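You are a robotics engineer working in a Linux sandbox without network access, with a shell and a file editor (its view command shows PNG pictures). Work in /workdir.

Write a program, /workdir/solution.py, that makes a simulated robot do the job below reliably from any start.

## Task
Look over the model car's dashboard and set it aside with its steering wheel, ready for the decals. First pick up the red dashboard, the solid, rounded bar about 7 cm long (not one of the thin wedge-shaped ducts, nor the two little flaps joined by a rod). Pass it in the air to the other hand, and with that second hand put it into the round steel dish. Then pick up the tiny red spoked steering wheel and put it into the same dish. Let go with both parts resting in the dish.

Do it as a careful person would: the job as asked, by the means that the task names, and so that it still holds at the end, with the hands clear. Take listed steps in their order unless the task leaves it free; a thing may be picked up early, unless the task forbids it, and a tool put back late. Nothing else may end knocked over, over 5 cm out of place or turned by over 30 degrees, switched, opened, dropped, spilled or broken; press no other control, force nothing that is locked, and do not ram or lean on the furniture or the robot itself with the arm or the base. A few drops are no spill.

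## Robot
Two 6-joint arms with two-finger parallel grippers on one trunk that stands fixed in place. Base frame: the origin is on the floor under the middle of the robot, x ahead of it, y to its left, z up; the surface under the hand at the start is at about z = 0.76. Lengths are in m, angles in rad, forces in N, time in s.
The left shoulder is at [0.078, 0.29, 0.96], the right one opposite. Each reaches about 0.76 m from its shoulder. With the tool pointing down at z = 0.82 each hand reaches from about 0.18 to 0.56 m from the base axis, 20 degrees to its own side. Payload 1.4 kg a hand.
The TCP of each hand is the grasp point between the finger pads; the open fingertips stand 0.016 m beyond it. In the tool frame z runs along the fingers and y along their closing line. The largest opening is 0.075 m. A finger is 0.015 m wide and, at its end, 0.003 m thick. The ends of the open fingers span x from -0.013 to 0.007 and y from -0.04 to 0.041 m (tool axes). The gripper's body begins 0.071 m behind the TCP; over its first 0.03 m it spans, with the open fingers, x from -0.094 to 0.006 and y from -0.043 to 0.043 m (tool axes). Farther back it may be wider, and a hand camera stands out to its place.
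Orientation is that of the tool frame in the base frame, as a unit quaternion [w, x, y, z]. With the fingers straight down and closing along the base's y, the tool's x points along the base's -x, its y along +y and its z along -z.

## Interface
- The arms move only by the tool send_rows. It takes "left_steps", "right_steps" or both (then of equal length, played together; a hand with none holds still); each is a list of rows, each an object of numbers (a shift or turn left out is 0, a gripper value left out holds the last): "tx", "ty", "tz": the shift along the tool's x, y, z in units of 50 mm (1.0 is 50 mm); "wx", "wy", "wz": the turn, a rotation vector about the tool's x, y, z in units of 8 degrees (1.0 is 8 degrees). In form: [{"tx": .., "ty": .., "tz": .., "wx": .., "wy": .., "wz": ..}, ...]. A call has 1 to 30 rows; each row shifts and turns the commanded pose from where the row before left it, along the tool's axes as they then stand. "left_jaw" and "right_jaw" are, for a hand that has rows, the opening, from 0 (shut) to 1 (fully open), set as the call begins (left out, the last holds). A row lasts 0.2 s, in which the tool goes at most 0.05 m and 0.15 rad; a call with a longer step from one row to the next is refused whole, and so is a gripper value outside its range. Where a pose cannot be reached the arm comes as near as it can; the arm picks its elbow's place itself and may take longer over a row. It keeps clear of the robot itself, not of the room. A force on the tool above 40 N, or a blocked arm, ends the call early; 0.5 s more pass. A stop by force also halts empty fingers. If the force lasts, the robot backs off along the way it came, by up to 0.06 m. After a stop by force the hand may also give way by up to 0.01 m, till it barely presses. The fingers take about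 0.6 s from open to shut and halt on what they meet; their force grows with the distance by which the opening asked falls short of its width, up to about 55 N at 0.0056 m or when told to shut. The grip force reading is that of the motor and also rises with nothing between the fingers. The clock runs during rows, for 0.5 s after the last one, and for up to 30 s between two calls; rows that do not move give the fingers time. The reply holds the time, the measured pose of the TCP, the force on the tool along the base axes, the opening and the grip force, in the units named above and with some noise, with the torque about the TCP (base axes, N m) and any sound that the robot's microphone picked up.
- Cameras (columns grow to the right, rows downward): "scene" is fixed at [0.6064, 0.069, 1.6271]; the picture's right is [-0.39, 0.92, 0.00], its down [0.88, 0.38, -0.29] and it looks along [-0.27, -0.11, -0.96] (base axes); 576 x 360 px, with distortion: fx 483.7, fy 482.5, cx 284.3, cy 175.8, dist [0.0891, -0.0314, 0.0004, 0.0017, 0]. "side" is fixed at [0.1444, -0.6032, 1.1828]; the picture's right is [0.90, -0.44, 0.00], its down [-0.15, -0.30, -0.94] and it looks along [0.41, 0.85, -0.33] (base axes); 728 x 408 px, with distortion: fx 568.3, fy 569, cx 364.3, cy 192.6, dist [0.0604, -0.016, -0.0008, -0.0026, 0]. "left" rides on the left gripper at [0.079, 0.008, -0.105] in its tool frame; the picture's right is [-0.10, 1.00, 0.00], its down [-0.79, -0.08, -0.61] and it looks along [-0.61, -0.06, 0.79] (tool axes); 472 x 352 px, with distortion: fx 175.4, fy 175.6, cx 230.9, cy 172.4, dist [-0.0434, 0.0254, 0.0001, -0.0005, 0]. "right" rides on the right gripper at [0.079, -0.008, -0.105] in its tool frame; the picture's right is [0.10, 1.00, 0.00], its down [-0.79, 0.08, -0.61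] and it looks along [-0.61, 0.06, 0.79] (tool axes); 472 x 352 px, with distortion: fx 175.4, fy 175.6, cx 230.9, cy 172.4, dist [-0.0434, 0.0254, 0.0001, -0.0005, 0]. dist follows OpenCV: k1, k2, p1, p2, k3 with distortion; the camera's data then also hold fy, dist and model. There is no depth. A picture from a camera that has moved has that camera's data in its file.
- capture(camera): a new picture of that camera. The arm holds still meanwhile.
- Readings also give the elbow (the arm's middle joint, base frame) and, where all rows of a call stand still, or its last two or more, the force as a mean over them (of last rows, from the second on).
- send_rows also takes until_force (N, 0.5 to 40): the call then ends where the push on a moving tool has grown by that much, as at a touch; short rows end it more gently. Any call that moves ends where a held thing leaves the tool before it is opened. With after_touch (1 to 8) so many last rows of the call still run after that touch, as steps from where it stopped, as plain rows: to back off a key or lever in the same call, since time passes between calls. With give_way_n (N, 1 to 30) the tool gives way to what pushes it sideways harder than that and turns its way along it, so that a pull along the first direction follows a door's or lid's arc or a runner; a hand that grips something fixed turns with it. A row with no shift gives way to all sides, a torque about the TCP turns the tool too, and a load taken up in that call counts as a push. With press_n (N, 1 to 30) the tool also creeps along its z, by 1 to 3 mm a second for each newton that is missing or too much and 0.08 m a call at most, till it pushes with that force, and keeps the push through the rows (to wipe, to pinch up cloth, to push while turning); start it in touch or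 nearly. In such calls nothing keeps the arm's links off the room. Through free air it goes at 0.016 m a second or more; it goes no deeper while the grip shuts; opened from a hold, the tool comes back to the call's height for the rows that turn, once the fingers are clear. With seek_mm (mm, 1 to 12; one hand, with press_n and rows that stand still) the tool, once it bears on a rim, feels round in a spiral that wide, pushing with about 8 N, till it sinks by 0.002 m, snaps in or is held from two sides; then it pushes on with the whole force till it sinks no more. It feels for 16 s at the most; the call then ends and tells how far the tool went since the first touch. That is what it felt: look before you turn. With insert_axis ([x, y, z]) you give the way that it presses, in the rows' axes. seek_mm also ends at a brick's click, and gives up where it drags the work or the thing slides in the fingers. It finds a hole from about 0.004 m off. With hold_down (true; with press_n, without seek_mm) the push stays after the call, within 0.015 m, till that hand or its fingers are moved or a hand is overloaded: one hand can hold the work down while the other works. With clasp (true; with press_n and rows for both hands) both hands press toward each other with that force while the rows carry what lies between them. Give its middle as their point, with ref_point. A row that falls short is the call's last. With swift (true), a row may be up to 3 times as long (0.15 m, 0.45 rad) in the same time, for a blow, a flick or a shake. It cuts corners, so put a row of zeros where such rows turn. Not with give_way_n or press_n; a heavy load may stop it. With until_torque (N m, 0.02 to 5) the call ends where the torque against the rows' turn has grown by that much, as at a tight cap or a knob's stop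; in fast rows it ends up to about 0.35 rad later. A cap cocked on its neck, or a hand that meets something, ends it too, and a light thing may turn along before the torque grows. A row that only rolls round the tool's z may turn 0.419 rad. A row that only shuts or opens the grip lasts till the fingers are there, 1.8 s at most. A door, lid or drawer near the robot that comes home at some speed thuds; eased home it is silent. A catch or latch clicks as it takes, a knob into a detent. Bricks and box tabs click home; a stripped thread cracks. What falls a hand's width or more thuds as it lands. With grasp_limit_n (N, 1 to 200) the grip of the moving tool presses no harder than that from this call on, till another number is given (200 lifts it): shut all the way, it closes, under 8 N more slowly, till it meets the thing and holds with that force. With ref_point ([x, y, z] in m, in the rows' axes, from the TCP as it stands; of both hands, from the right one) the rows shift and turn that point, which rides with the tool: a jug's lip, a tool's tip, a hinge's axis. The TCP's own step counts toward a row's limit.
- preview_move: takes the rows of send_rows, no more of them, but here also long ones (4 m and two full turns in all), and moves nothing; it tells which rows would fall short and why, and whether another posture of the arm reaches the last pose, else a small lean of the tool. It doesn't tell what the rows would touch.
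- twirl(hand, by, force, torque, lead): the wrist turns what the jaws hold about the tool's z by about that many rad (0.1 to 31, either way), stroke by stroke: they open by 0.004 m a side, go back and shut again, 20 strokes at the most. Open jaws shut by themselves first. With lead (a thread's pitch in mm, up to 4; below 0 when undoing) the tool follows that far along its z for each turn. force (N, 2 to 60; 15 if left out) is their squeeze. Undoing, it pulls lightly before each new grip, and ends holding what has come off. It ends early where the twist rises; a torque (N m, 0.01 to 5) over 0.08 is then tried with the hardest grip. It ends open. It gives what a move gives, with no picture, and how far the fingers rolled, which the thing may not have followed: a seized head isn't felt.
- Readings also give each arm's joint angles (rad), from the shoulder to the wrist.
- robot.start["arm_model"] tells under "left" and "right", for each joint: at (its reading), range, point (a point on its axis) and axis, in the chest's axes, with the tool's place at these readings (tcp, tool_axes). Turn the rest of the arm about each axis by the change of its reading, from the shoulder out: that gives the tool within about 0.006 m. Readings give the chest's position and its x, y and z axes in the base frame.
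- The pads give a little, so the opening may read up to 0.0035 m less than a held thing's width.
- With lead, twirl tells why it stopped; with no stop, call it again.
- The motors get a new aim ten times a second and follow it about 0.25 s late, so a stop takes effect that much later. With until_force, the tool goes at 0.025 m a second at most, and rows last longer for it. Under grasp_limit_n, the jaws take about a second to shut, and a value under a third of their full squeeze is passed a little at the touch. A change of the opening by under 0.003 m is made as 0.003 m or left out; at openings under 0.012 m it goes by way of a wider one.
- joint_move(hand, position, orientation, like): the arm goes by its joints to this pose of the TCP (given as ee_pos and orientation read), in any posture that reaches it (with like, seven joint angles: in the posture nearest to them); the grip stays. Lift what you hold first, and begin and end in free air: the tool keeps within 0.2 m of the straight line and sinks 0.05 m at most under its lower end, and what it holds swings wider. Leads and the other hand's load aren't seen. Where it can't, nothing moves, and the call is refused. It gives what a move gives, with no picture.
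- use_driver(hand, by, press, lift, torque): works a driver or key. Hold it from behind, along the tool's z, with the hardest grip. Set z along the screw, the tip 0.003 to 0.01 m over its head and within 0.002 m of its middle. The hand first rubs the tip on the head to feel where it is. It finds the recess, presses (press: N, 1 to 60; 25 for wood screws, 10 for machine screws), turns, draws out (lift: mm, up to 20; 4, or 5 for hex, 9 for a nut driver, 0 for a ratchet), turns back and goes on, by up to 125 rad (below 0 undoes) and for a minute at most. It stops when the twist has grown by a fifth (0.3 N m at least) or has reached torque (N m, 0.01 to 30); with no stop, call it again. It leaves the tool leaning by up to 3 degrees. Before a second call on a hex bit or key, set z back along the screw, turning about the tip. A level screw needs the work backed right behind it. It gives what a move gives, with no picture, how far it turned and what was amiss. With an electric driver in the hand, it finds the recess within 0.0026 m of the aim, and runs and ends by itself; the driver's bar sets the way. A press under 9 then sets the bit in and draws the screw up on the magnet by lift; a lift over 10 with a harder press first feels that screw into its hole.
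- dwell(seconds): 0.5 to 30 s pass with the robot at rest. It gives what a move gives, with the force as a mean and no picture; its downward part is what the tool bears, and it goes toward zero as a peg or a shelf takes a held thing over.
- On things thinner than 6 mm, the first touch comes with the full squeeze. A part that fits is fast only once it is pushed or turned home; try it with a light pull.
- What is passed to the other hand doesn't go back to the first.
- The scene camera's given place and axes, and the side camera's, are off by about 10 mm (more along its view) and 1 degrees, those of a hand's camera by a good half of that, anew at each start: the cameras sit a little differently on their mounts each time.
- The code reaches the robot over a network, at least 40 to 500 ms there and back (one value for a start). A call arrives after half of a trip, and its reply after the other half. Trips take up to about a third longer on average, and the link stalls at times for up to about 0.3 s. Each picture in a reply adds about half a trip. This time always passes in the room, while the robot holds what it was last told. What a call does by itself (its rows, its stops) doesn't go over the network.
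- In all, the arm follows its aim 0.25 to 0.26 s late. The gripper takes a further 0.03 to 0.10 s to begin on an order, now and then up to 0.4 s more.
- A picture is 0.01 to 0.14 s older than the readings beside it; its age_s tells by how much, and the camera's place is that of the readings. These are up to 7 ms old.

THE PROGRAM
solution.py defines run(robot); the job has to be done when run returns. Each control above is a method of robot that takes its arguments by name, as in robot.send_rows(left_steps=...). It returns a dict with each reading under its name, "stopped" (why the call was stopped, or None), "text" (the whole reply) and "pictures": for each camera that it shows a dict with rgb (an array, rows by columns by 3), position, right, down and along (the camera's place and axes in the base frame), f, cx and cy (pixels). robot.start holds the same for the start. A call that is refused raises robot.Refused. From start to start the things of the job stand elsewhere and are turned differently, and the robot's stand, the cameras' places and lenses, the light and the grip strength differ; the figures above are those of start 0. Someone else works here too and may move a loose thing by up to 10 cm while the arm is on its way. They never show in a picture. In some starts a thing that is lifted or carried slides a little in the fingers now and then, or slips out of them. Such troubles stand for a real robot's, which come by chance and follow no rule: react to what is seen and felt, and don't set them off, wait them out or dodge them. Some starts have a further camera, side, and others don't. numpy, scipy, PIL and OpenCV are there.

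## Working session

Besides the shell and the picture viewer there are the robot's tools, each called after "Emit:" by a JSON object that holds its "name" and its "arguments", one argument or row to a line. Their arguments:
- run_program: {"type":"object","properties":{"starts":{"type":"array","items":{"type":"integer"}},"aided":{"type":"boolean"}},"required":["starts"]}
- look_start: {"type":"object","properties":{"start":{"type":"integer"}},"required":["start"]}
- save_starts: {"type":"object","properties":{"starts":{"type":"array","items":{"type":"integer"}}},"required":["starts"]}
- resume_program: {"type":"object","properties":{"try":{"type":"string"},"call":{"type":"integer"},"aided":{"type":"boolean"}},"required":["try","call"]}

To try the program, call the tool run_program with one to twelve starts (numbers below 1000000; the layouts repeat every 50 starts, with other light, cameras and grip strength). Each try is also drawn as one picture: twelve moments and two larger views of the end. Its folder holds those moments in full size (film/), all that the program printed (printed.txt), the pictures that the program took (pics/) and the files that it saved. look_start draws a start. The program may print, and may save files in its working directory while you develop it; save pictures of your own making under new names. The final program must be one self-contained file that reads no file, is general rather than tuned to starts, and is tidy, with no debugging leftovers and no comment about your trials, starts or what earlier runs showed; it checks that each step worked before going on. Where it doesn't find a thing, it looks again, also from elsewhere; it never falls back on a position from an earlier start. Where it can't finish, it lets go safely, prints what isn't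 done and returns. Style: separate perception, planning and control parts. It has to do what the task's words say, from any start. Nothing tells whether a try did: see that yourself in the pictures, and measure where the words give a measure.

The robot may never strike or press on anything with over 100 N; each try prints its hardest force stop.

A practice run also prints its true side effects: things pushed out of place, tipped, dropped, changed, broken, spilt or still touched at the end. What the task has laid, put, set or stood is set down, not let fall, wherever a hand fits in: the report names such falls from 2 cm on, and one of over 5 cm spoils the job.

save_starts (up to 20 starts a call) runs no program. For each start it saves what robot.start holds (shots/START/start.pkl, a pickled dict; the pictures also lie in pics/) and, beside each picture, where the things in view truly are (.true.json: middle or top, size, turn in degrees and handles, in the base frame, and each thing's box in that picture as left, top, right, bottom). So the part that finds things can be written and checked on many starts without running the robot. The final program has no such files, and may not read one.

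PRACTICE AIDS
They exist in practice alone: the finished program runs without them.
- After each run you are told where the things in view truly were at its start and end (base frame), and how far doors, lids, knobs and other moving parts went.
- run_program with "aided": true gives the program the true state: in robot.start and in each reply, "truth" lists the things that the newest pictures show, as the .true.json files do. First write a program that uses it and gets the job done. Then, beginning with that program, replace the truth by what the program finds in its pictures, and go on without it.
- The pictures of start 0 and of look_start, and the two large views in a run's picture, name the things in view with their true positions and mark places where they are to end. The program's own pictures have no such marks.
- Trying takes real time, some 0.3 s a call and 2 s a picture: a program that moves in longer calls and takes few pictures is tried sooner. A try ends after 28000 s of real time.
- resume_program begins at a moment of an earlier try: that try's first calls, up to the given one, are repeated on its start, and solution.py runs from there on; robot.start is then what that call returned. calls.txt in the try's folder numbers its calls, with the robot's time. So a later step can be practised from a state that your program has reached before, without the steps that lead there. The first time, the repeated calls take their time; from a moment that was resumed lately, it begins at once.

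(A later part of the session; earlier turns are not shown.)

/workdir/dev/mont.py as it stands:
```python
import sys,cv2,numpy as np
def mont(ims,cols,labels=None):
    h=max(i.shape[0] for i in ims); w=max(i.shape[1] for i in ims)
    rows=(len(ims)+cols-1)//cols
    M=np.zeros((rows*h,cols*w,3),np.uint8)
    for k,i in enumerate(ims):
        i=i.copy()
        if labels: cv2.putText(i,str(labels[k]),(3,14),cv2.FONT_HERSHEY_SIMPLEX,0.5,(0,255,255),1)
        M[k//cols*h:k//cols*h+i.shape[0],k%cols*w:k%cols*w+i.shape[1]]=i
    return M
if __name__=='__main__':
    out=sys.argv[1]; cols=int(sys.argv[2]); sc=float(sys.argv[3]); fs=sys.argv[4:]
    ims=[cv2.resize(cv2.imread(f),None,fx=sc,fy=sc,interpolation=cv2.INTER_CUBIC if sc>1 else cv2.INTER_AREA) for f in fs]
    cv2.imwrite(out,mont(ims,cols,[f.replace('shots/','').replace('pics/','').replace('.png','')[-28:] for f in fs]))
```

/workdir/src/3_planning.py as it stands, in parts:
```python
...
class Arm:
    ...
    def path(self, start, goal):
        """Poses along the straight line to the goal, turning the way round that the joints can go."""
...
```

```bash
cd /workdir && cut -c1-230 runs/005_start0/trace.txt | head -120
```

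```text
1 capture {'camera': 'left'} [('dashboard', [0.486, 0.079, 0.765], 161.0, 0), ('arts dish', [0.586, -0.059, 0.768], 66.0, 0), ('ing wheel', [0.491, -0.034, 0.762], -2.0, 0)]
2 capture {'camera': 'right'} [('dashboard', [0.486, 0.079, 0.765], 161.0, 0), ('arts dish', [0.586, -0.059, 0.768], 66.0, 0), ('ing wheel', [0.491, -0.034, 0.762], -2.0, 0)]
3 1.6 prepare>calibrate>set_opening l 1 [[301.6 145.4 968.2] ypr[180.   0. 180.]] F [-0.1, -0.1, 0.0] w 25.1 g 0.1  
4 capture {'camera': 'left'} [('dashboard', [0.486, 0.079, 0.765], 161.0, 0), ('arts dish', [0.586, -0.059, 0.768], 66.0, 0), ('ing wheel', [0.491, -0.034, 0.762], -2.0, 0)]
    calibrate_mount ([[  79.1    5.9 -101.2] ypr[ 96.   0. -37.]], 0.9754)
5 3.3 prepare>calibrate>set_opening r 1 [[ 301.7 -142.7  968.2] ypr[180.  -0. 180.]] F [-0.5, 0.6, -0.1] w 25.1 g 0.1  
6 capture {'camera': 'right'} [('dashboard', [0.486, 0.079, 0.765], 161.0, 0), ('arts dish', [0.586, -0.059, 0.768], 66.0, 0), ('ing wheel', [0.491, -0.034, 0.762], -2.0, 0)]
    calibrate_mount ([[  84.8   -2.7 -106.1] ypr[ 84.   0. -37.]], 0.9278)
7 7.7 overviews>park>travel>move l 16 [[246.4 416.7 948.4] ypr[-180.   -1. -180.]] F [-2.8, -1.1, -0.7] w 25.1 g 0.1  
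8 11.5 overviews>park>travel>move r 16 [[ 247.4 -420.1  951. ] ypr[ 180.   -0. -180.]] F [-2.4, 1.6, -1.6] w 25.1 g 0.0  
9 capture {'camera': 'scene'} [('dashboard', [0.486, 0.079, 0.765], 161.0, 0), ('arts dish', [0.586, -0.059, 0.768], 66.0, 0), ('ing wheel', [0.491, -0.034, 0.762], -2.0, 0)]
    find_dishes (Dish([ 0.5832 -0.043   0.7897]))
10 13.0 overviews>park>travel>move l 2 [[250.4 421.6 950.8] ypr[180.   0. 180.]] F [-2.0, -1.9, -1.9] w 25.1 g 0.1  
11 14.1 overviews>park>travel>move r 2 [[ 250.7 -419.1  949.6] ypr[-180.    0.  180.]] F [-2.8, 2.3, -1.3] w 25.1 g 0.0  
12 capture {'camera': 'scene'} [('dashboard', [0.486, 0.079, 0.765], 161.0, 0), ('arts dish', [0.586, -0.059, 0.768], 66.0, 0), ('ing wheel', [0.491, -0.034, 0.762], -2.0, 0)]
    find_dashboards (Part([483.3  87.9] 163 L65 mis0.5 True))
    plan_dashboard_grasp Grasp([[499.5  84.  776.8] ypr[163.  10. 180.]], 0.0412, Load([[18.6  0.   9.8] ypr[ 0. 10.  0.]], (0.0670, 0.0192, 0.0080)), 1.4756)
    plan_release ([[578.6 -40.8 791.3] ypr[ -60.    0. -140.]], 7.5983)
    plan_dashboard_grasp Grasp([[495.7  82.6 779.6] ypr[166.  35. 170.]], 0.0412, Load([[17.7  0.   2.4] ypr[ 0. 35.  0.]], (0.0670, 0.0192, 0.0080)), 6.0106)
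    plan_release ([[580.  -43.6 791.9] ypr[ 64.   8. 145.]], 7.6853)
    plan_dashboard_grasp Grasp([[499.5  84.  776.8] ypr[163.  10. 180.]], 0.0412, Load([[18.6  0.   9.8] ypr[ 0. 10.  0.]], (0.0670, 0.0192, 0.0080)), 1.4756)
13 20.5 stow_dashboard>pick_up>travel>move l 20 [[504.6  86.9 841.5] ypr[163.  11. 180.]] F [0.3, -0.4, 1.0] w 25.1 g 0.1  
14 21.5 stow_dashboard>pick_up>travel>move l 2 [[501.4  84.1 837.8] ypr[ 163.   10. -180.]] F [-1.4, 0.6, 0.4] w 25.1 g 0.1  
15 22.8 stow_dashboard>pick_up>set_opening l 1 [[499.2  84.3 836.1] ypr[ 163.   10. -180.]] F [-5.1, 3.7, -0.5] w 74.7 g 0.0  
16 capture {'camera': 'left'} [('dashboard', [0.486, 0.079, 0.765], 161.0, 0), ('arts dish', [0.586, -0.059, 0.768], 66.0, 0), ('ing wheel', [0.491, -0.034, 0.762], -2.0, 0)]
    find_dashboards (Part([482.4  81.7] 161 L65 mis1.0 True))
    clutter_around arr(63, 2)
    plan_dashboard_grasp Grasp([[498.4  77.2 776.8] ypr[161.  10. 180.]], 0.0402, Load([[18.6  0.   9.8] ypr[ 0. 10.  0.]], (0.0670, 0.0182, 0.0080)), 0.8694)
17 24.7 stow_dashboard>pick_up>travel>move l 3 [[500.8  75.5 800.7] ypr[ 162.   10. -180.]] F [1.8, 0.4, 1.5] w 74.7 g 0.1  
18 25.7 stow_dashboard>pick_up>travel>move l 2 [[498.8  77.2 795.5] ypr[ 161.   10. -180.]] F [-0.2, 0.5, 0.5] w 74.7 g 0.0  
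19 26.9 stow_dashboard>pick_up>set_opening l 1 [[497.6  77.2 794.2] ypr[161.  10. 180.]] F [1.4, -0.7, 2.2] w 40.6 g 0.1  
20 capture {'camera': 'left'} [('dashboard', [0.486, 0.079, 0.765], 161.0, 0), ('arts dish', [0.586, -0.059, 0.768], 66.0, 0), ('ing wheel', [0.491, -0.034, 0.762], -2.0, 0)]
    find_dashboards (Part([484.   81.2] 162 L65 mis0.9 True), Part([609.7  59.6] -12 L64 mis8.1 False))
    plan_dashboard_grasp Grasp([[499.3  76.9 777. ] ypr[162.  15. 180.]], 0.0404, Load([[18.7  0.   8.2] ypr[ 0. 15.  0.]], (0.0670, 0.0184, 0.0080)), 0.9163)
21 28.6 stow_dashboard>pick_up>creep l 2 [[494.7  79.5 778.7] ypr[ 161.   13. -180.]] F [6.0, -3.0, -1.5] w 40.6 g 0.1  
22 29.6 stow_dashboard>pick_up>creep l 2 [[498.8  77.4 776.7] ypr[ 161.   15. -180.]] F [3.8, -2.0, -1.2] w 40.6 g 0.0  
23 30.7 stow_dashboard>pick_up>creep l 2 [[498.8  76.9 776.7] ypr[ 162.   15. -180.]] F [-1.3, 1.1, -0.8] w 40.6 g 0.0  
24 31.7 stow_dashboard>pick_up>creep l 2 [[499.5  76.4 776.9] ypr[ 162.   15. -180.]] F [-1.1, 1.1, 0.9] w 40.6 g 0.0  
25 32.8 stow_dashboard>pick_up>creep l 2 [[499.2  76.5 777.3] ypr[ 162.   15. -180.]] F [-0.9, 1.5, -1.7] w 40.6 g 0.1  
26 capture {'camera': 'left'} [('dashboard', [0.486, 0.079, 0.765], 161.0, 0), ('arts dish', [0.586, -0.059, 0.768], 66.0, 0), ('ing wheel', [0.491, -0.034, 0.762], -2.0, 0)]
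    find_dashboards (Part([483.9  81.6] 162 L64 mis1.2 True))
    plan_dashboard_grasp Grasp([[499.2  77.3 777.2] ypr[162.  15. 180.]], 0.0403, Load([[18.7  0.   8.2] ypr[ 0. 15.  0.]], (0.0670, 0.0183, 0.0080)), 0.6030)
27 35.8 stow_dashboard>pick_up>grip>set_opening l 1 [[499.3  76.3 777.4] ypr[ 162.   15. -180.]] F [0.7, 1.6, 3.1] w 18.3 g 16.3  
28 36.9 stow_dashboard>pick_up>grip>holds l 2 [[499.3  76.3 777.6] ypr[ 162.   15. -180.]] F [1.7, -0.3, 0.0] w 18.0 g 16.3  
29 38.9 stow_dashboard>pick_up>rise>move l 3 [[498.4  76.6 814.3] ypr[162.  15. 180.]] F [-0.5, 0.6, 0.3] w 0.9 g 0.0 stopped in row 3 (left hand): the held thing left the tool; the commanded pose is now the measured one 
30 40.0 stow_dashboard>holds l 2 [[498.4  76.6 814.4] ypr[162.  15. 180.]] F [0.0, 0.3, -0.8] w 0.9 g 0.1  
31 44.4 overviews>park>travel>move l 19 [[247.8 419.2 948.5] ypr[-180.   -1.  180.]] F [0.6, -1.0, -1.4] w 0.9 g 0.0  
32 45.5 overviews>park>travel>move r 2 [[ 250.8 -420.   949.9] ypr[-180.    0.  180.]] F [-1.9, 1.0, -1.5] w 25.1 g 0.1  
33 capture {'camera': 'scene'} [('dashboard', [0.484, 0.066, 0.763], 175.0, 161), ('arts dish', [0.586, -0.059, 0.768], 66.0, 0), ('ing wheel', [0.491, -0.034, 0.762], -2.0, 0)]
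    find_dashboards (Part([481.5  77.5] 173 L66 mis0.3 True))
    plan_dashboard_grasp Grasp([[498.   75.3 778.5] ypr[ 174.   10. -176.]], 0.0432, Load([[18.6  0.   9.8] ypr[ 0. 10.  0.]], (0.0670, 0.0212, 0.0080)), 1.4823)
34 50.9 stow_dashboard>pick_up>travel>move l 20 [[502.   78.3 843.5] ypr[ 174.   11. -176.]] F [-6.7, 3.7, -1.1] w 0.9 g 0.1  
35 52.0 stow_dashboard>pick_up>travel>move l 2 [[498.8  75.2 839.4] ypr[ 174.   10. -176.]] F [-2.2, 1.4, 0.0] w 0.9 g 0.1  
36 53.2 stow_dashboard>pick_up>set_opening l 1 [[498.   74.7 838.5] ypr[ 174.   10. -176.]] F [-4.2, 2.6, 0.3] w 75.0 g 0.1  
37 capture {'camera': 'left'} [('dashboard', [0.484, 0.066, 0.763], 175.0, 161), ('arts dish', [0.586, -0.059, 0.768], 66.0, 0), ('ing wheel', [0.491, -0.034, 0.762], -2.0, 0)]
    find_dashboards (Part([481.4  70.5] 172 L67 mis0.3 True))
    clutter_around arr(26, 2)
    plan_dashboard_grasp Grasp([[497.8  67.9 778.4] ypr[ 172.   10. -176.]], 0.0415, Load([[18.6  0.   9.8] ypr[ 0. 10.  0.]], (0.0670, 0.0195, 0.0080)), 0.9563)
38 55.1 stow_dashboard>pick_up>travel>move l 3 [[499.6  66.8 801.4] ypr[ 173.   10. -176.]] F [-1.0, 0.7, 1.0] w 75.0 g 0.1  
39 56.1 stow_dashboard>pick_up>travel>move l 2 [[497.2  67.3 797.1] ypr[ 173.   10. -176.]] F [1.5, 0.3, 1.7] w 75.0 g 0.0  
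40 59.0 stow_dashboard>pick_up>set_opening l 1 [[497.1  67.3 796.9] ypr[ 173.   10. -176.]] F [-1.2, 0.8, 1.3] w 41.8 g 0.0  
41 capture {'camera': 'left'} [('dashboard', [0.484, 0.066, 0.763], 175.0, 161), ('arts dish', [0.586, -0.059, 0.768], 66.0, 0), ('ing wheel', [0.491, -0.034, 0.762], -2.0, 0)]
    find_dashboards (Part([483.1  70. ] 172 L67 mis0.3 True), Part([580.1 131.7] -151 L58 mis8.8 False))
    plan_dashboard_grasp Grasp([[498.7  66.6 777. ] ypr[172.  15. 180.]], 0.0411, Load([[18.7  0.   8.2] ypr[ 0. 15.  0.]], (0.0670, 0.0191, 0.0080)), 0.9954)
42 60.7 stow_dashboard>pick_up>creep l 2 [[491.7  69.  778.8] ypr[ 171.   13. -180.]] F [5.7, -1.8, -1.8] w 41.8 g 0.0  
43 61.7 stow_dashboard>pick_up>creep l 2 [[500.4  66.6 779.7] ypr[171.  15. 180.]] F [8.6, -3.6, -1.3] w 41.8 g 0.0  
44 62.7 stow_dashboard>pick_up>creep l 2 [[501.8  66.  779.3] ypr[171.  16. 180.]] F [1.2, -1.3, -0.4] w 41.8 g 0.1  
45 63.8 stow_dashboard>pick_up>creep l 2 [[501.8  66.2 779.6] ypr[171.  16. 180.]] F [5.1, -2.1, -1.7] w 41.8 g 0.0  
46 capture {'camera': 'left'} [('dashboard', [0.484, 0.066, 0.763], 175.0, 161), ('arts dish', [0.586, -0.059, 0.768], 66.0, 0), ('ing wheel', [0.491, -0.034, 0.762], -2.0, 0)]
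    find_dashboards (Part([482.2  70.8] 172 L66 mis0.9 True), Part([575.9 130.2] -154 L59 mis6.8 False))
    plan_dashboard_grasp Grasp([[497.8  67.6 779.5] ypr[172.  15. 180.]], 0.0402, Load([[18.7  0.   8.2] ypr[ 0. 15.  0.]], (0.0670, 0.0182, 0.0080)), 0.6210)
47 65.5 stow_dashboard>pick_up>rise>move l 2 [[498.3  67.8 788.4] ypr[171.  15. 180.]] F [-0.8, -0.1, -1.3] w 41.8 g 0.0  
48 66.5 stow_dashboard>pick_up>rise>move l 2 [[503.   65.3 794.5] ypr[171.  16. 180.]] F [-0.9, 1.2, -1.7] w 41.8 g 0.0  
49 67.6 stow_dashboard>pick_up>travel>move l 2 [[500.8  66.8 799.5] ypr[172.  16. 180.]] F [-1.4, 0.8, -0.7] w 41.8 g 0.1  
50 68.6 stow_dashboard>pick_up>travel>move l 2 [[497.9  66.2 800. ] ypr[172.  15. 180.]] F [4.6, -1.7, -1.0] w 41.8 g 0.1  
51 69.9 stow_dashboard>pick_up>set_opening l 1 [[497.5  66.5 800.1] ypr[172.  15. 180.]] F [4.3, -2.1, -1.5] w 39.1 g 0.0  
52 capture {'camera': 'left'} [('dashboard', [0.484, 0.066, 0.763], 175.0, 161), ('arts dish', [0.586, -0.059, 0.768], 66.0, 0), ('ing wheel', [0.491, -0.034, 0.762], -2.0, 0)]
    find_dashboards (Part([481.6  71.2] 172 L66 mis0.7 True))
    plan_dashboard_grasp Grasp([[497.2  67.8 779.5] ypr[172.  15. 180.]], 0.0407, Load([[18.7  0.   8.2] ypr[ 0. 15.  0.]], (0.0670, 0.0187, 0.0080)), 0.5822)
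53 71.6 stow_dashboard>pick_up>creep l 2 [[496.4  67.9 799. ] ypr[ 172.   15. -180.]] F [5.2, -3.0, -0.6] w 39.1 g 0.0  
54 72.7 stow_dashboard>pick_up>creep l 2 [[496.4  67.8 799.9] ypr[ 172.   15. -180.]] F [-1.8, 1.7, -1.4] w 39.1 g 0.1  
55 73.7 stow_dashboard>pick_up>creep l 2 [[497.5  67.7 799.7] ypr[ 172.   15. -180.]] F [-4.8, 2.4, 1.2] w 39.1 g 0.2  
56 74.7 stow_dashboard>pick_up>creep l 2 [[498.5  65.8 799.1] ypr[ 172.   16. -180.]] F [2.2, -0.9, 1.5] w 39.1 g 0.1  
57 75.7 stow_dashboard>pick_up>creep l 2 [[500.   65.5 799.3] ypr[ 172.   16. -180.]] F [1.9, 0.2, 1.2] w 39.1 g 0.1  
58 76.8 stow_dashboard>pick_up>creep l 2 [[501.   64.9 798.2] ypr[ 172.   16. -179.]] F [-0.5, -0.5, 1.0] w 39.1 g 0.0  
59 77.8 stow_dashboard>pick_up>creep l 2 [[497.7  67.7 794.1] ypr[ 172.   15. -180.]] F [-4.8, 2.1, 1.8] w 39.1 g 0.0  
60 78.8 stow_dashboard>pick_up>creep l 2 [[495.8  68.1 790.1] ypr[172.  15. 180.]] F [-1.3, 0.4, 1.5] w 39.1 g 0.1  
61 79.8 stow_dashboard>pick_up>creep l 2 [[494.2  69.  784.2] ypr[172.  14. 180.]] F [-4.8, 2.9, 0.2] w 39.1 g 0.0  
62 80.9 stow_dashboard>pick_up>creep l 2 [[500.2  66.2 783.2] ypr[ 172.   16. -180.]] F [-1.0, 1.3, 1.3] w 39.1 g 0.0  
63 81.9 stow_dashboard>pick_up>creep l 2 [[500.2  65.9 781.8] ypr[ 172.   16. -180.]] F [-0.7, 0.3, 1.1] w 39.1 g 0.1  
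64 83.0 stow_dashboard>pick_up>creep l 2 [[496.8  68.1 776.5] ypr[172.  15. 180.]] F [-0.1, 0.6, 1.1] w 39.1 g 0.0  
65 84.0 stow_dashboard>pick_up>creep l 2 [[496.9  68.3 776.2] ypr[172.  15. 180.]] F [-0.4, -0.3, 3.9] w 39.1 g 0.1  
66 85.0 stow_dashboard>pick_up>creep l 2 [[496.9  68.2 776.2] ypr[172.  15. 180.]] F [1.1, -0.5, 4.2] w 38.7 g 0.0  
67 86.1 stow_dashboard>pick_up>creep l 2 [[496.9  68.2 776.4] ypr[172.  15. 180.]] F [0.0, -0.8, 1.7] w 39.1 g 0.1  
68 capture {'camera': 'left'} [('dashboard', [0.484, 0.066, 0.763], 175.0, 161), ('arts dish', [0.586, -0.059, 0.768], 66.0, 0), ('ing wheel', [0.491, -0.034, 0.762], -2.0, 0)]
    find_dashboards (Part([484.8  71.7] 172 L67 mis0.6 True), Part([579.6 134.7] -153 L60 mis7.6 False))
    plan_dashboard_grasp Grasp([[500.4  68.5 776.4] ypr[172.  15. 180.]], 0.0407, Load([[18.7  0.   8.2] ypr[ 0. 15.  0.]], (0.0670, 0.0187, 0.0080)), 0.5947)
69 87.8 stow_dashboard>pick_up>rise>move l 2 [[494.9  69.  776.9] ypr[172.  14. 180.]] F [0.2, -0.1, -2.2] w 39.1 g 0.1  
70 88.8 stow_dashboard>pick_up>rise>move l 2 [[493.3  70.  789.1] ypr[172.  14. 180.]] F [1.3, -0.1, -2.6] w 39.1 g 0.0  
71 89.8 stow_dashboard>pick_up>travel>move l 2 [[500.6  67.3 799.7] ypr[ 172.   15. -180.]] F [-1.7, -0.3, -1.7] w 39.1 g 0.2  
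72 90.9 stow_dashboard>pick_up>travel>move l 2 [[501.3  67.9 799.7] ypr[ 172.   15. -180.]] F [0.0, -0.6, -0.1] w 39.1 g 0.0  
73 92.0 stow_dashboard>pick_up>travel>move l 2 [[501.3  67.8 798.9] ypr[ 172.   15. -180.]] F [-4.1, 1.7, -0.9] w 39.1 g 0.1  
74 92.8 stow_dashboard>pick_up>set_opening l 1 [[501.4  67.8 799. ] ypr[ 172.   15. -180.]] F [-1.6, 0.5, 0.1] w 39.1 g 0.2  
75 capture {'camera': 'left'} [('dashboard', [0.484, 0.066, 0.763], 175.0, 161), ('arts dish', [0.586, -0.059, 0.768], 66.0, 0), ('ing wheel', [0.491, -0.034, 0.762], -2.0, 0)]
    find_dashboards (Part([484.7  72.6] 172 L67 mis0.3 True))
    plan_dashboard_grasp Grasp([[500.3  69.2 776.4] ypr[172.  15. 180.]], 0.0411, Load([[18.7  0.   8.2] ypr[ 0. 15.  0.]], (0.0670, 0.0191, 0.0080)), 0.5882)
76 94.5 stow_dashboard>pick_up>creep l 2 [[501.5  68.  799. ] ypr[ 172.   15. -180.]] F [-1.4, 0.1, -0.1] w 39.1 g 0.1  
77 95.6 stow_dashboard>pick_up>creep l 2 [[502.   67.7 798.8] ypr[ 172.   15. -180.]] F [-0.9, 0.4, 0.7] w 39.1 g 0.0  
78 96.6 stow_dashboard>pick_up>creep l 2 [[503.2  67.1 798. ] ypr[ 172.   16. -180.]] F [0.7, 0.0, 1.8] w 39.1 g 0.1  
79 97.6 stow_dashboard>pick_up>creep l 2 [[503.7  66.8 796.9] ypr[ 172.   16. -180.]] F [0.0, 0.5, 1.3] w 39.1 g 0.0  
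80 98.7 stow_dashboard>pick_up>creep l 2 [[500.1  69.3 792.2] ypr[172.  15. 180.]] F [-2.8, 1.3, 0.8] w 39.1 g 0.1  
81 99.7 stow_dashboard>pick_up>creep l 2 [[498.9  70.2 788.5] ypr[172.  14. 180.]] F [-4.9, 2.2, 1.2] w 39.1 g 0.1  
82 100.8 stow_dashboard>pick_up>creep l 2 [[501.9  68.9 785.6] ypr[ 172.   15. -180.]] F [1.7, -2.4, 1.4] w 39.1 g 0.0  
83 101.8 stow_dashboard>pick_up>creep l 2 [[500.4  69.2 783.2] ypr[172.  15. 180.]] F [-4.5, 2.2, 2.6] w 39.1 g 0.0  
84 102.8 stow_dashboard>pick_up>creep l 2 [[499.   70.2 778.6] ypr[172.  15. 180.]] F [-5.3, 2.5, 1.5] w 39.1 g 0.1  
85 103.9 stow_dashboard>pick_up>creep l 2 [[501.5  68.9 777.5] ypr[ 172.   15. -180.]] F [-3.2, 1.6, 1.1] w 39.1 g 0.0  
86 104.9 stow_dashboard>pick_up>creep l 2 [[501.9  68.4 776.3] ypr[ 172.   15. -180.]] F [-0.8, 0.2, 3.3] w 39.1 g 0.2  
87 106.0 stow_dashboard>pick_up>creep l 2 [[501.9  68.9 776.2] ypr[ 172.   15. -180.]] F [-1.0, 0.4, 3.5] w 39.1 g 0.0  
88 107.0 stow_dashboard>pick_up>creep l 2 [[501.9  68.9 776.1] ypr[ 172.   15. -180.]] F [-1.0, 0.5, 4.1] w 39.1 g 0.1  
89 108.1 stow_dashboard>pick_up>creep l 2 [[501.9  68.9 776.2] ypr[ 172.   15. -180.]] F [-2.2, 1.0, 3.1] w 39.1 g 0.1  
```

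View /workdir/runs/005_start0/film.png

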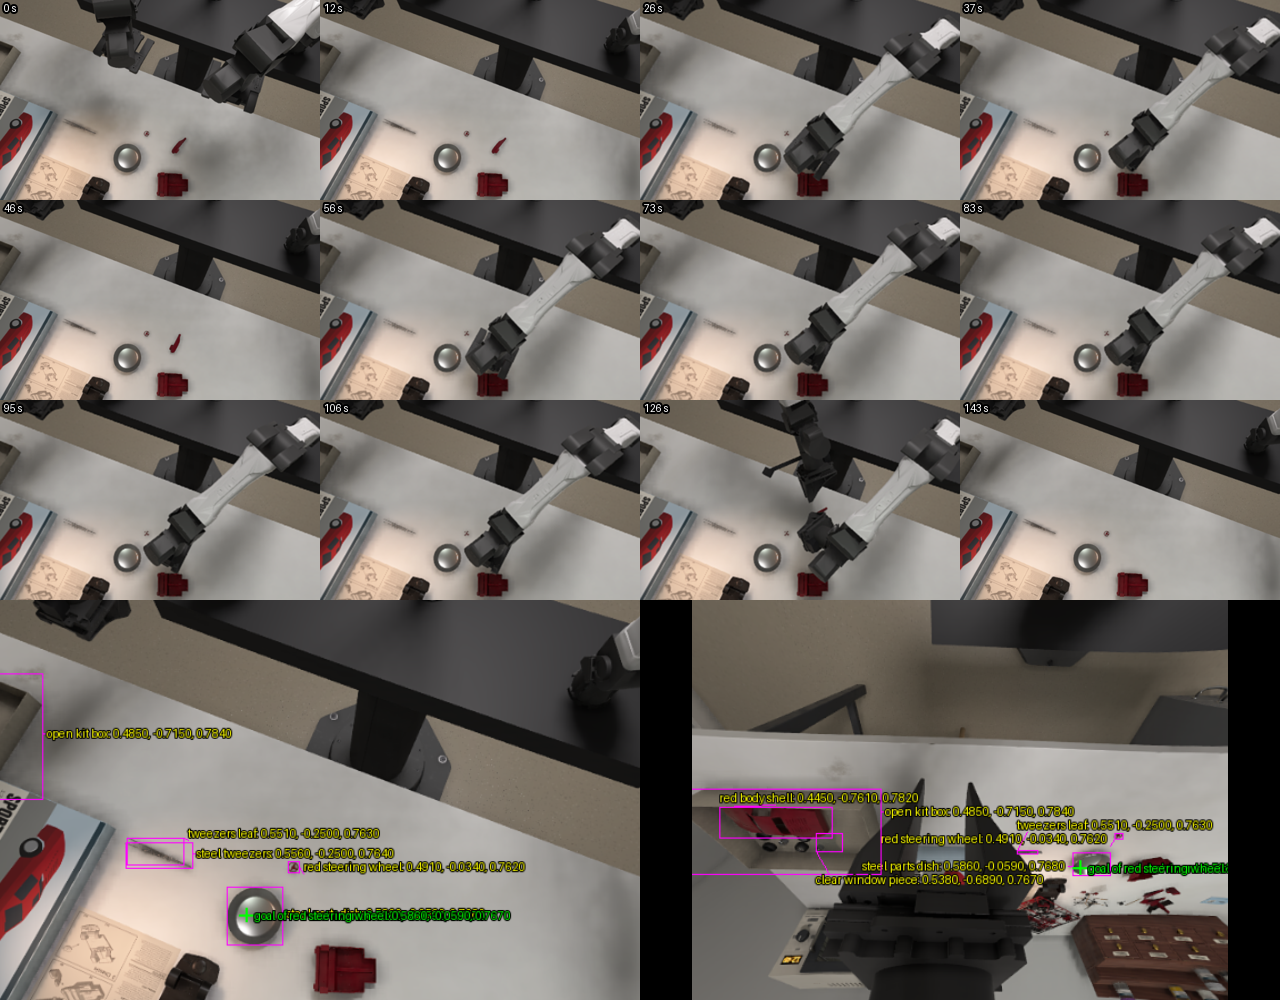

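```bash
cd /workdir && cut -c1-200 runs/005_start0/trace.txt | tail -32; ls runs/005_start0/pics; python dev/mont.py dev/m.png 4 1 $(ls runs/005_start0/pics/*{left,right}.png | sort | sed -n '8,9p;16,21p')
```

```text
87 106.0 stow_dashboard>pick_up>creep l 2 [[501.9  68.9 776.2] ypr[ 172.   15. -180.]] F [-1.0, 0.4, 3.5] w 39.1 g 0.0  
88 107.0 stow_dashboard>pick_up>creep l 2 [[501.9  68.9 776.1] ypr[ 172.   15. -180.]] F [-1.0, 0.5, 4.1] w 39.1 g 0.1  
89 108.1 stow_dashboard>pick_up>creep l 2 [[501.9  68.9 776.2] ypr[ 172.   15. -180.]] F [-2.2, 1.0, 3.1] w 39.1 g 0.1  
90 capture {'camera': 'left'} [('dashboard', [0.484, 0.066, 0.763], 175.0, 161), ('arts dish', [0.586, -0.059, 0.768], 66.0, 0), ('ing wheel', [0.491, -0.034, 0.762], -2.0, 0)]
    find_dashboards (Part([485.6  72.2] 172 L68 mis0.5 True), Part([580.9 133.7] -153 L61 mis5.1 False))
    plan_dashboard_grasp Grasp([[501.2  68.9 776.1] ypr[172.  15. 180.]], 0.0409, Load([[18.7  0.   8.2] ypr[ 0. 15.  0.]], (0.0670, 0.0189, 0.0080)), 0.5964)
91 111.2 stow_dashboard>pick_up>grip>set_opening l 1 [[502.   69.  775.9] ypr[ 172.   15. -180.]] F [-1.5, 1.1, 3.0] w 20.5 g 16.0  
92 112.2 stow_dashboard>pick_up>grip>holds l 2 [[502.   69.  775.9] ypr[ 172.   15. -180.]] F [-0.8, 0.4, 1.7] w 20.5 g 16.6  
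93 113.4 stow_dashboard>pick_up>rise>move l 3 [[494.4  73.  795. ] ypr[171.  13. 179.]] F [-1.2, 0.3, -1.9] w 20.1 g 16.3  
94 114.4 stow_dashboard>pick_up>rise>move l 2 [[501.7  68.8 817.3] ypr[ 172.   15. -180.]] F [1.1, -1.4, -1.5] w 20.1 g 16.8  
95 115.5 stow_dashboard>pick_up>holds l 2 [[501.8  68.8 817.4] ypr[ 172.   15. -180.]] F [1.3, -0.2, -0.6] w 20.1 g 16.8  
    plan_handover ([[428.   36.7 844. ] ypr[ 151.   11. -134.]], 1.0000)
96 118.6 stow_dashboard>hand_over>travel>move l 12 [[431.6  34.6 851.9] ypr[ 151.   11. -134.]] F [1.7, -1.7, 0.0] w 20.1 g 17.0  
97 119.7 stow_dashboard>hand_over>travel>move l 2 [[426.8  36.9 844.9] ypr[ 151.   11. -134.]] F [-6.0, 0.7, -0.8] w 20.1 g 16.3  
98 120.7 stow_dashboard>hand_over>set_opening r 1 [[ 251.1 -420.8  950.2] ypr[180.   0. 180.]] F [1.4, -0.1, 0.6] w 32.2 g 0.1  
99 126.2 stow_dashboard>hand_over>move r 24 [[375.5   1.7 880.4] ypr[ -41.   -0. -136.]] F [-1.5, -1.9, 1.5] w 32.2 g 0.0  
100 127.2 stow_dashboard>hand_over>move r 2 [[376.1   9.2 881.5] ypr[ -40.   -0. -135.]] F [-1.1, -4.6, 0.8] w 32.2 g 0.1  
101 capture {'camera': 'left'} [('dashboard', [0.404, 0.038, 0.833], 142.0, 118), ('arts dish', [0.586, -0.059, 0.768], 66.0, 0), ('ing wheel', [0.491, -0.034, 0.762], -2.0, 0)]
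102 capture {'camera': 'right'} [('dashboard', [0.404, 0.038, 0.833], 142.0, 118), ('arts dish', [0.586, -0.059, 0.768], 66.0, 0), ('ing wheel', [0.491, -0.034, 0.762], -2.0, 0)]
    locate_other_hand [[378.8   5.4 879.3] ypr[ -45.    2. -138.]]
    measure_held_bar None
103 129.2 stow_dashboard>holds l 2 [[427.2  37.2 845.3] ypr[ 151.   11. -134.]] F [-3.6, 0.7, 0.8] w 20.1 g 15.8  
    plan_handover ([[428.   36.7 844. ] ypr[ 151.   11. -134.]], 1.0000)
104 130.4 stow_dashboard>hand_over>travel>move l 2 [[427.2  37.1 845.2] ypr[ 151.   11. -134.]] F [-3.6, 0.3, 0.0] w 20.1 g 16.0  
105 131.2 stow_dashboard>hand_over>set_opening r 1 [[376.2   9.5 881.7] ypr[ -40.   -0. -135.]] F [-1.4, -1.7, 1.4] w 32.2 g 0.1  
106 132.4 stow_dashboard>hand_over>move r 2 [[377.4   9.8 881.8] ypr[ -39.   -0. -135.]] F [-3.6, -3.9, 0.4] w 32.2 g 0.0  
107 capture {'camera': 'left'} [('dashboard', [0.405, 0.038, 0.833], 142.0, 118), ('arts dish', [0.586, -0.059, 0.768], 66.0, 0), ('ing wheel', [0.491, -0.034, 0.762], -2.0, 0)]
108 capture {'camera': 'right'} [('dashboard', [0.405, 0.038, 0.833], 142.0, 118), ('arts dish', [0.586, -0.059, 0.768], 66.0, 0), ('ing wheel', [0.491, -0.034, 0.762], -2.0, 0)]
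    locate_other_hand [[378.5   7.3 879.9] ypr[ -44.    2. -137.]]
    measure_held_bar None
109 137.8 park>travel>move l 19 [[250.1 416.5 946.4] ypr[ 180.   -0. -179.]] F [-0.5, -1.2, -1.7] w 20.1 g 16.3  
110 143.3 park>travel>move r 24 [[ 249.1 -419.7  950.1] ypr[-179.   -0. -180.]] F [-2.2, 0.5, -1.7] w 32.2 g 0.2  
000_left.json
000_left.png
000_right.json
000_right.png
000_scene.json
000_scene.png
000_side.json
000_side.png
001_left.json
001_left.png
002_right.json
002_right.png
004_left.json
004_left.png
006_right.json
006_right.png
010_scene.json
010_scene.png
013_scene.json
013_scene.png
018_left.json
018_left.png
023_left.json
023_left.png
030_left.json
030_left.png
039_scene.json
039_scene.png
044_left.json
044_left.png
049_left.json
049_left.png
055_left.json
055_left.png
062_left.json
062_left.png
081_left.json
081_left.png
089_left.json
089_left.png
107_left.json
107_left.png
121_left.json
121_left.png
122_right.json
122_right.png
127_left.json
127_left.png
128_right.json
128_right.png
```

View /workdir/dev/m.png

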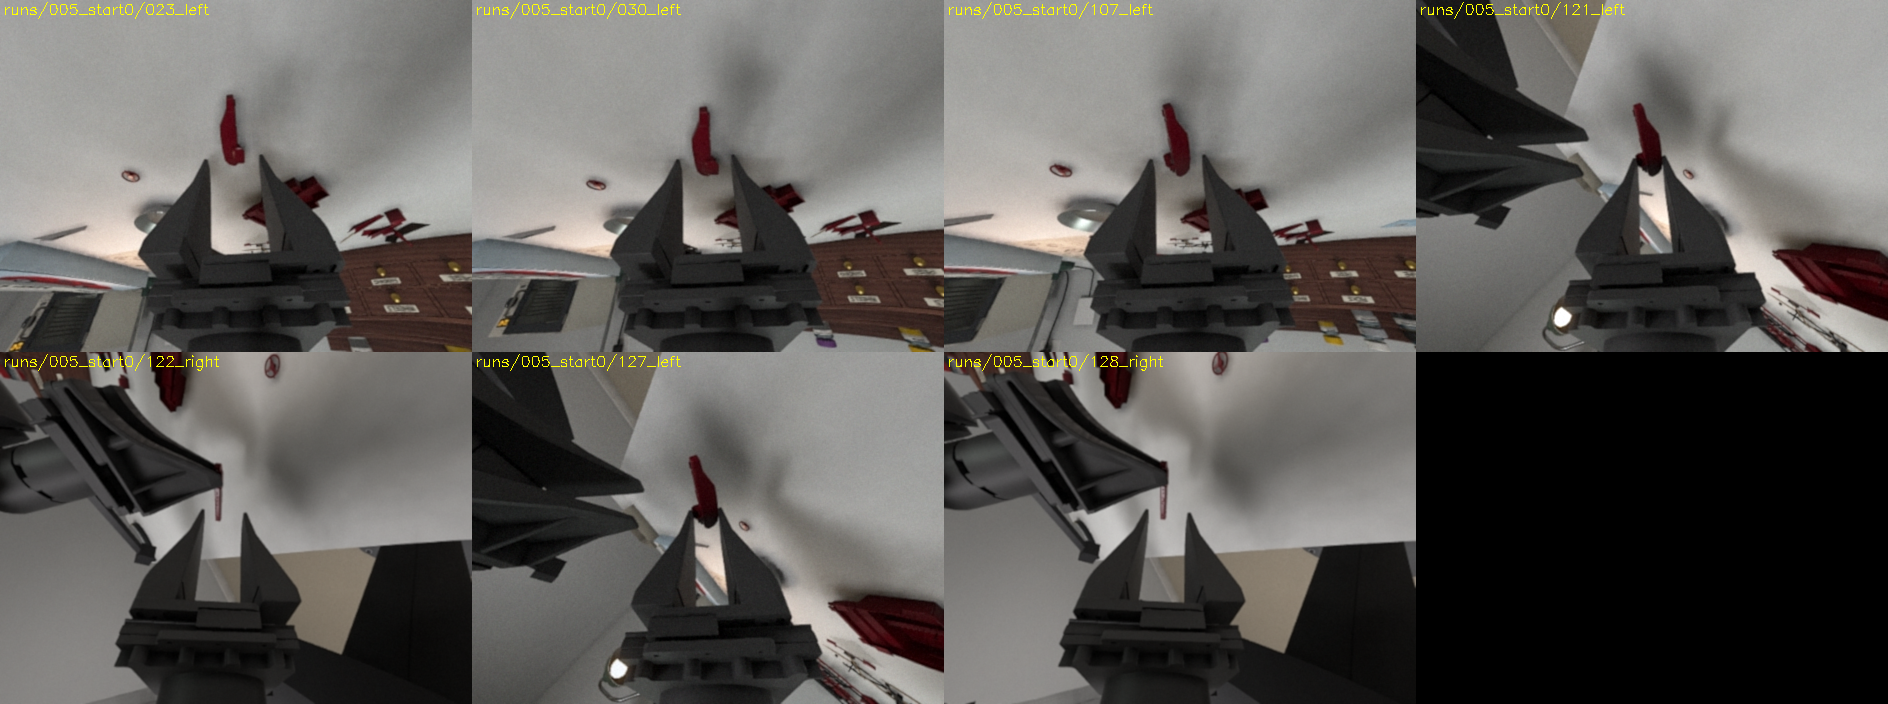

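```bash
cd /workdir && cat > dev/crop.py <<'EOF'
import sys,cv2,numpy as np; sys.path.insert(0,'dev')
from mont import mont
x0,y0,x1,y1,k,cols=map(int,sys.argv[1:7]); fs=sys.argv[7:]
ims=[cv2.resize((255*(cv2.imread(f)[y0:y1,x0:x1]/255.)**0.75).astype(np.uint8),None,fx=k,fy=k,interpolation=cv2.INTER_CUBIC) for f in fs]
cv2.imwrite('dev/m.png',mont(ims,cols,[f.replace('runs/','').replace('pics/','').replace('.png','') for f in fs]))
EOF
cd /workdir; python dev/crop.py 180 90 280 200 5 4 runs/005_start0/pics/{030_left,107_left,121_left,122_right}.png
```

```text
(no output)
```

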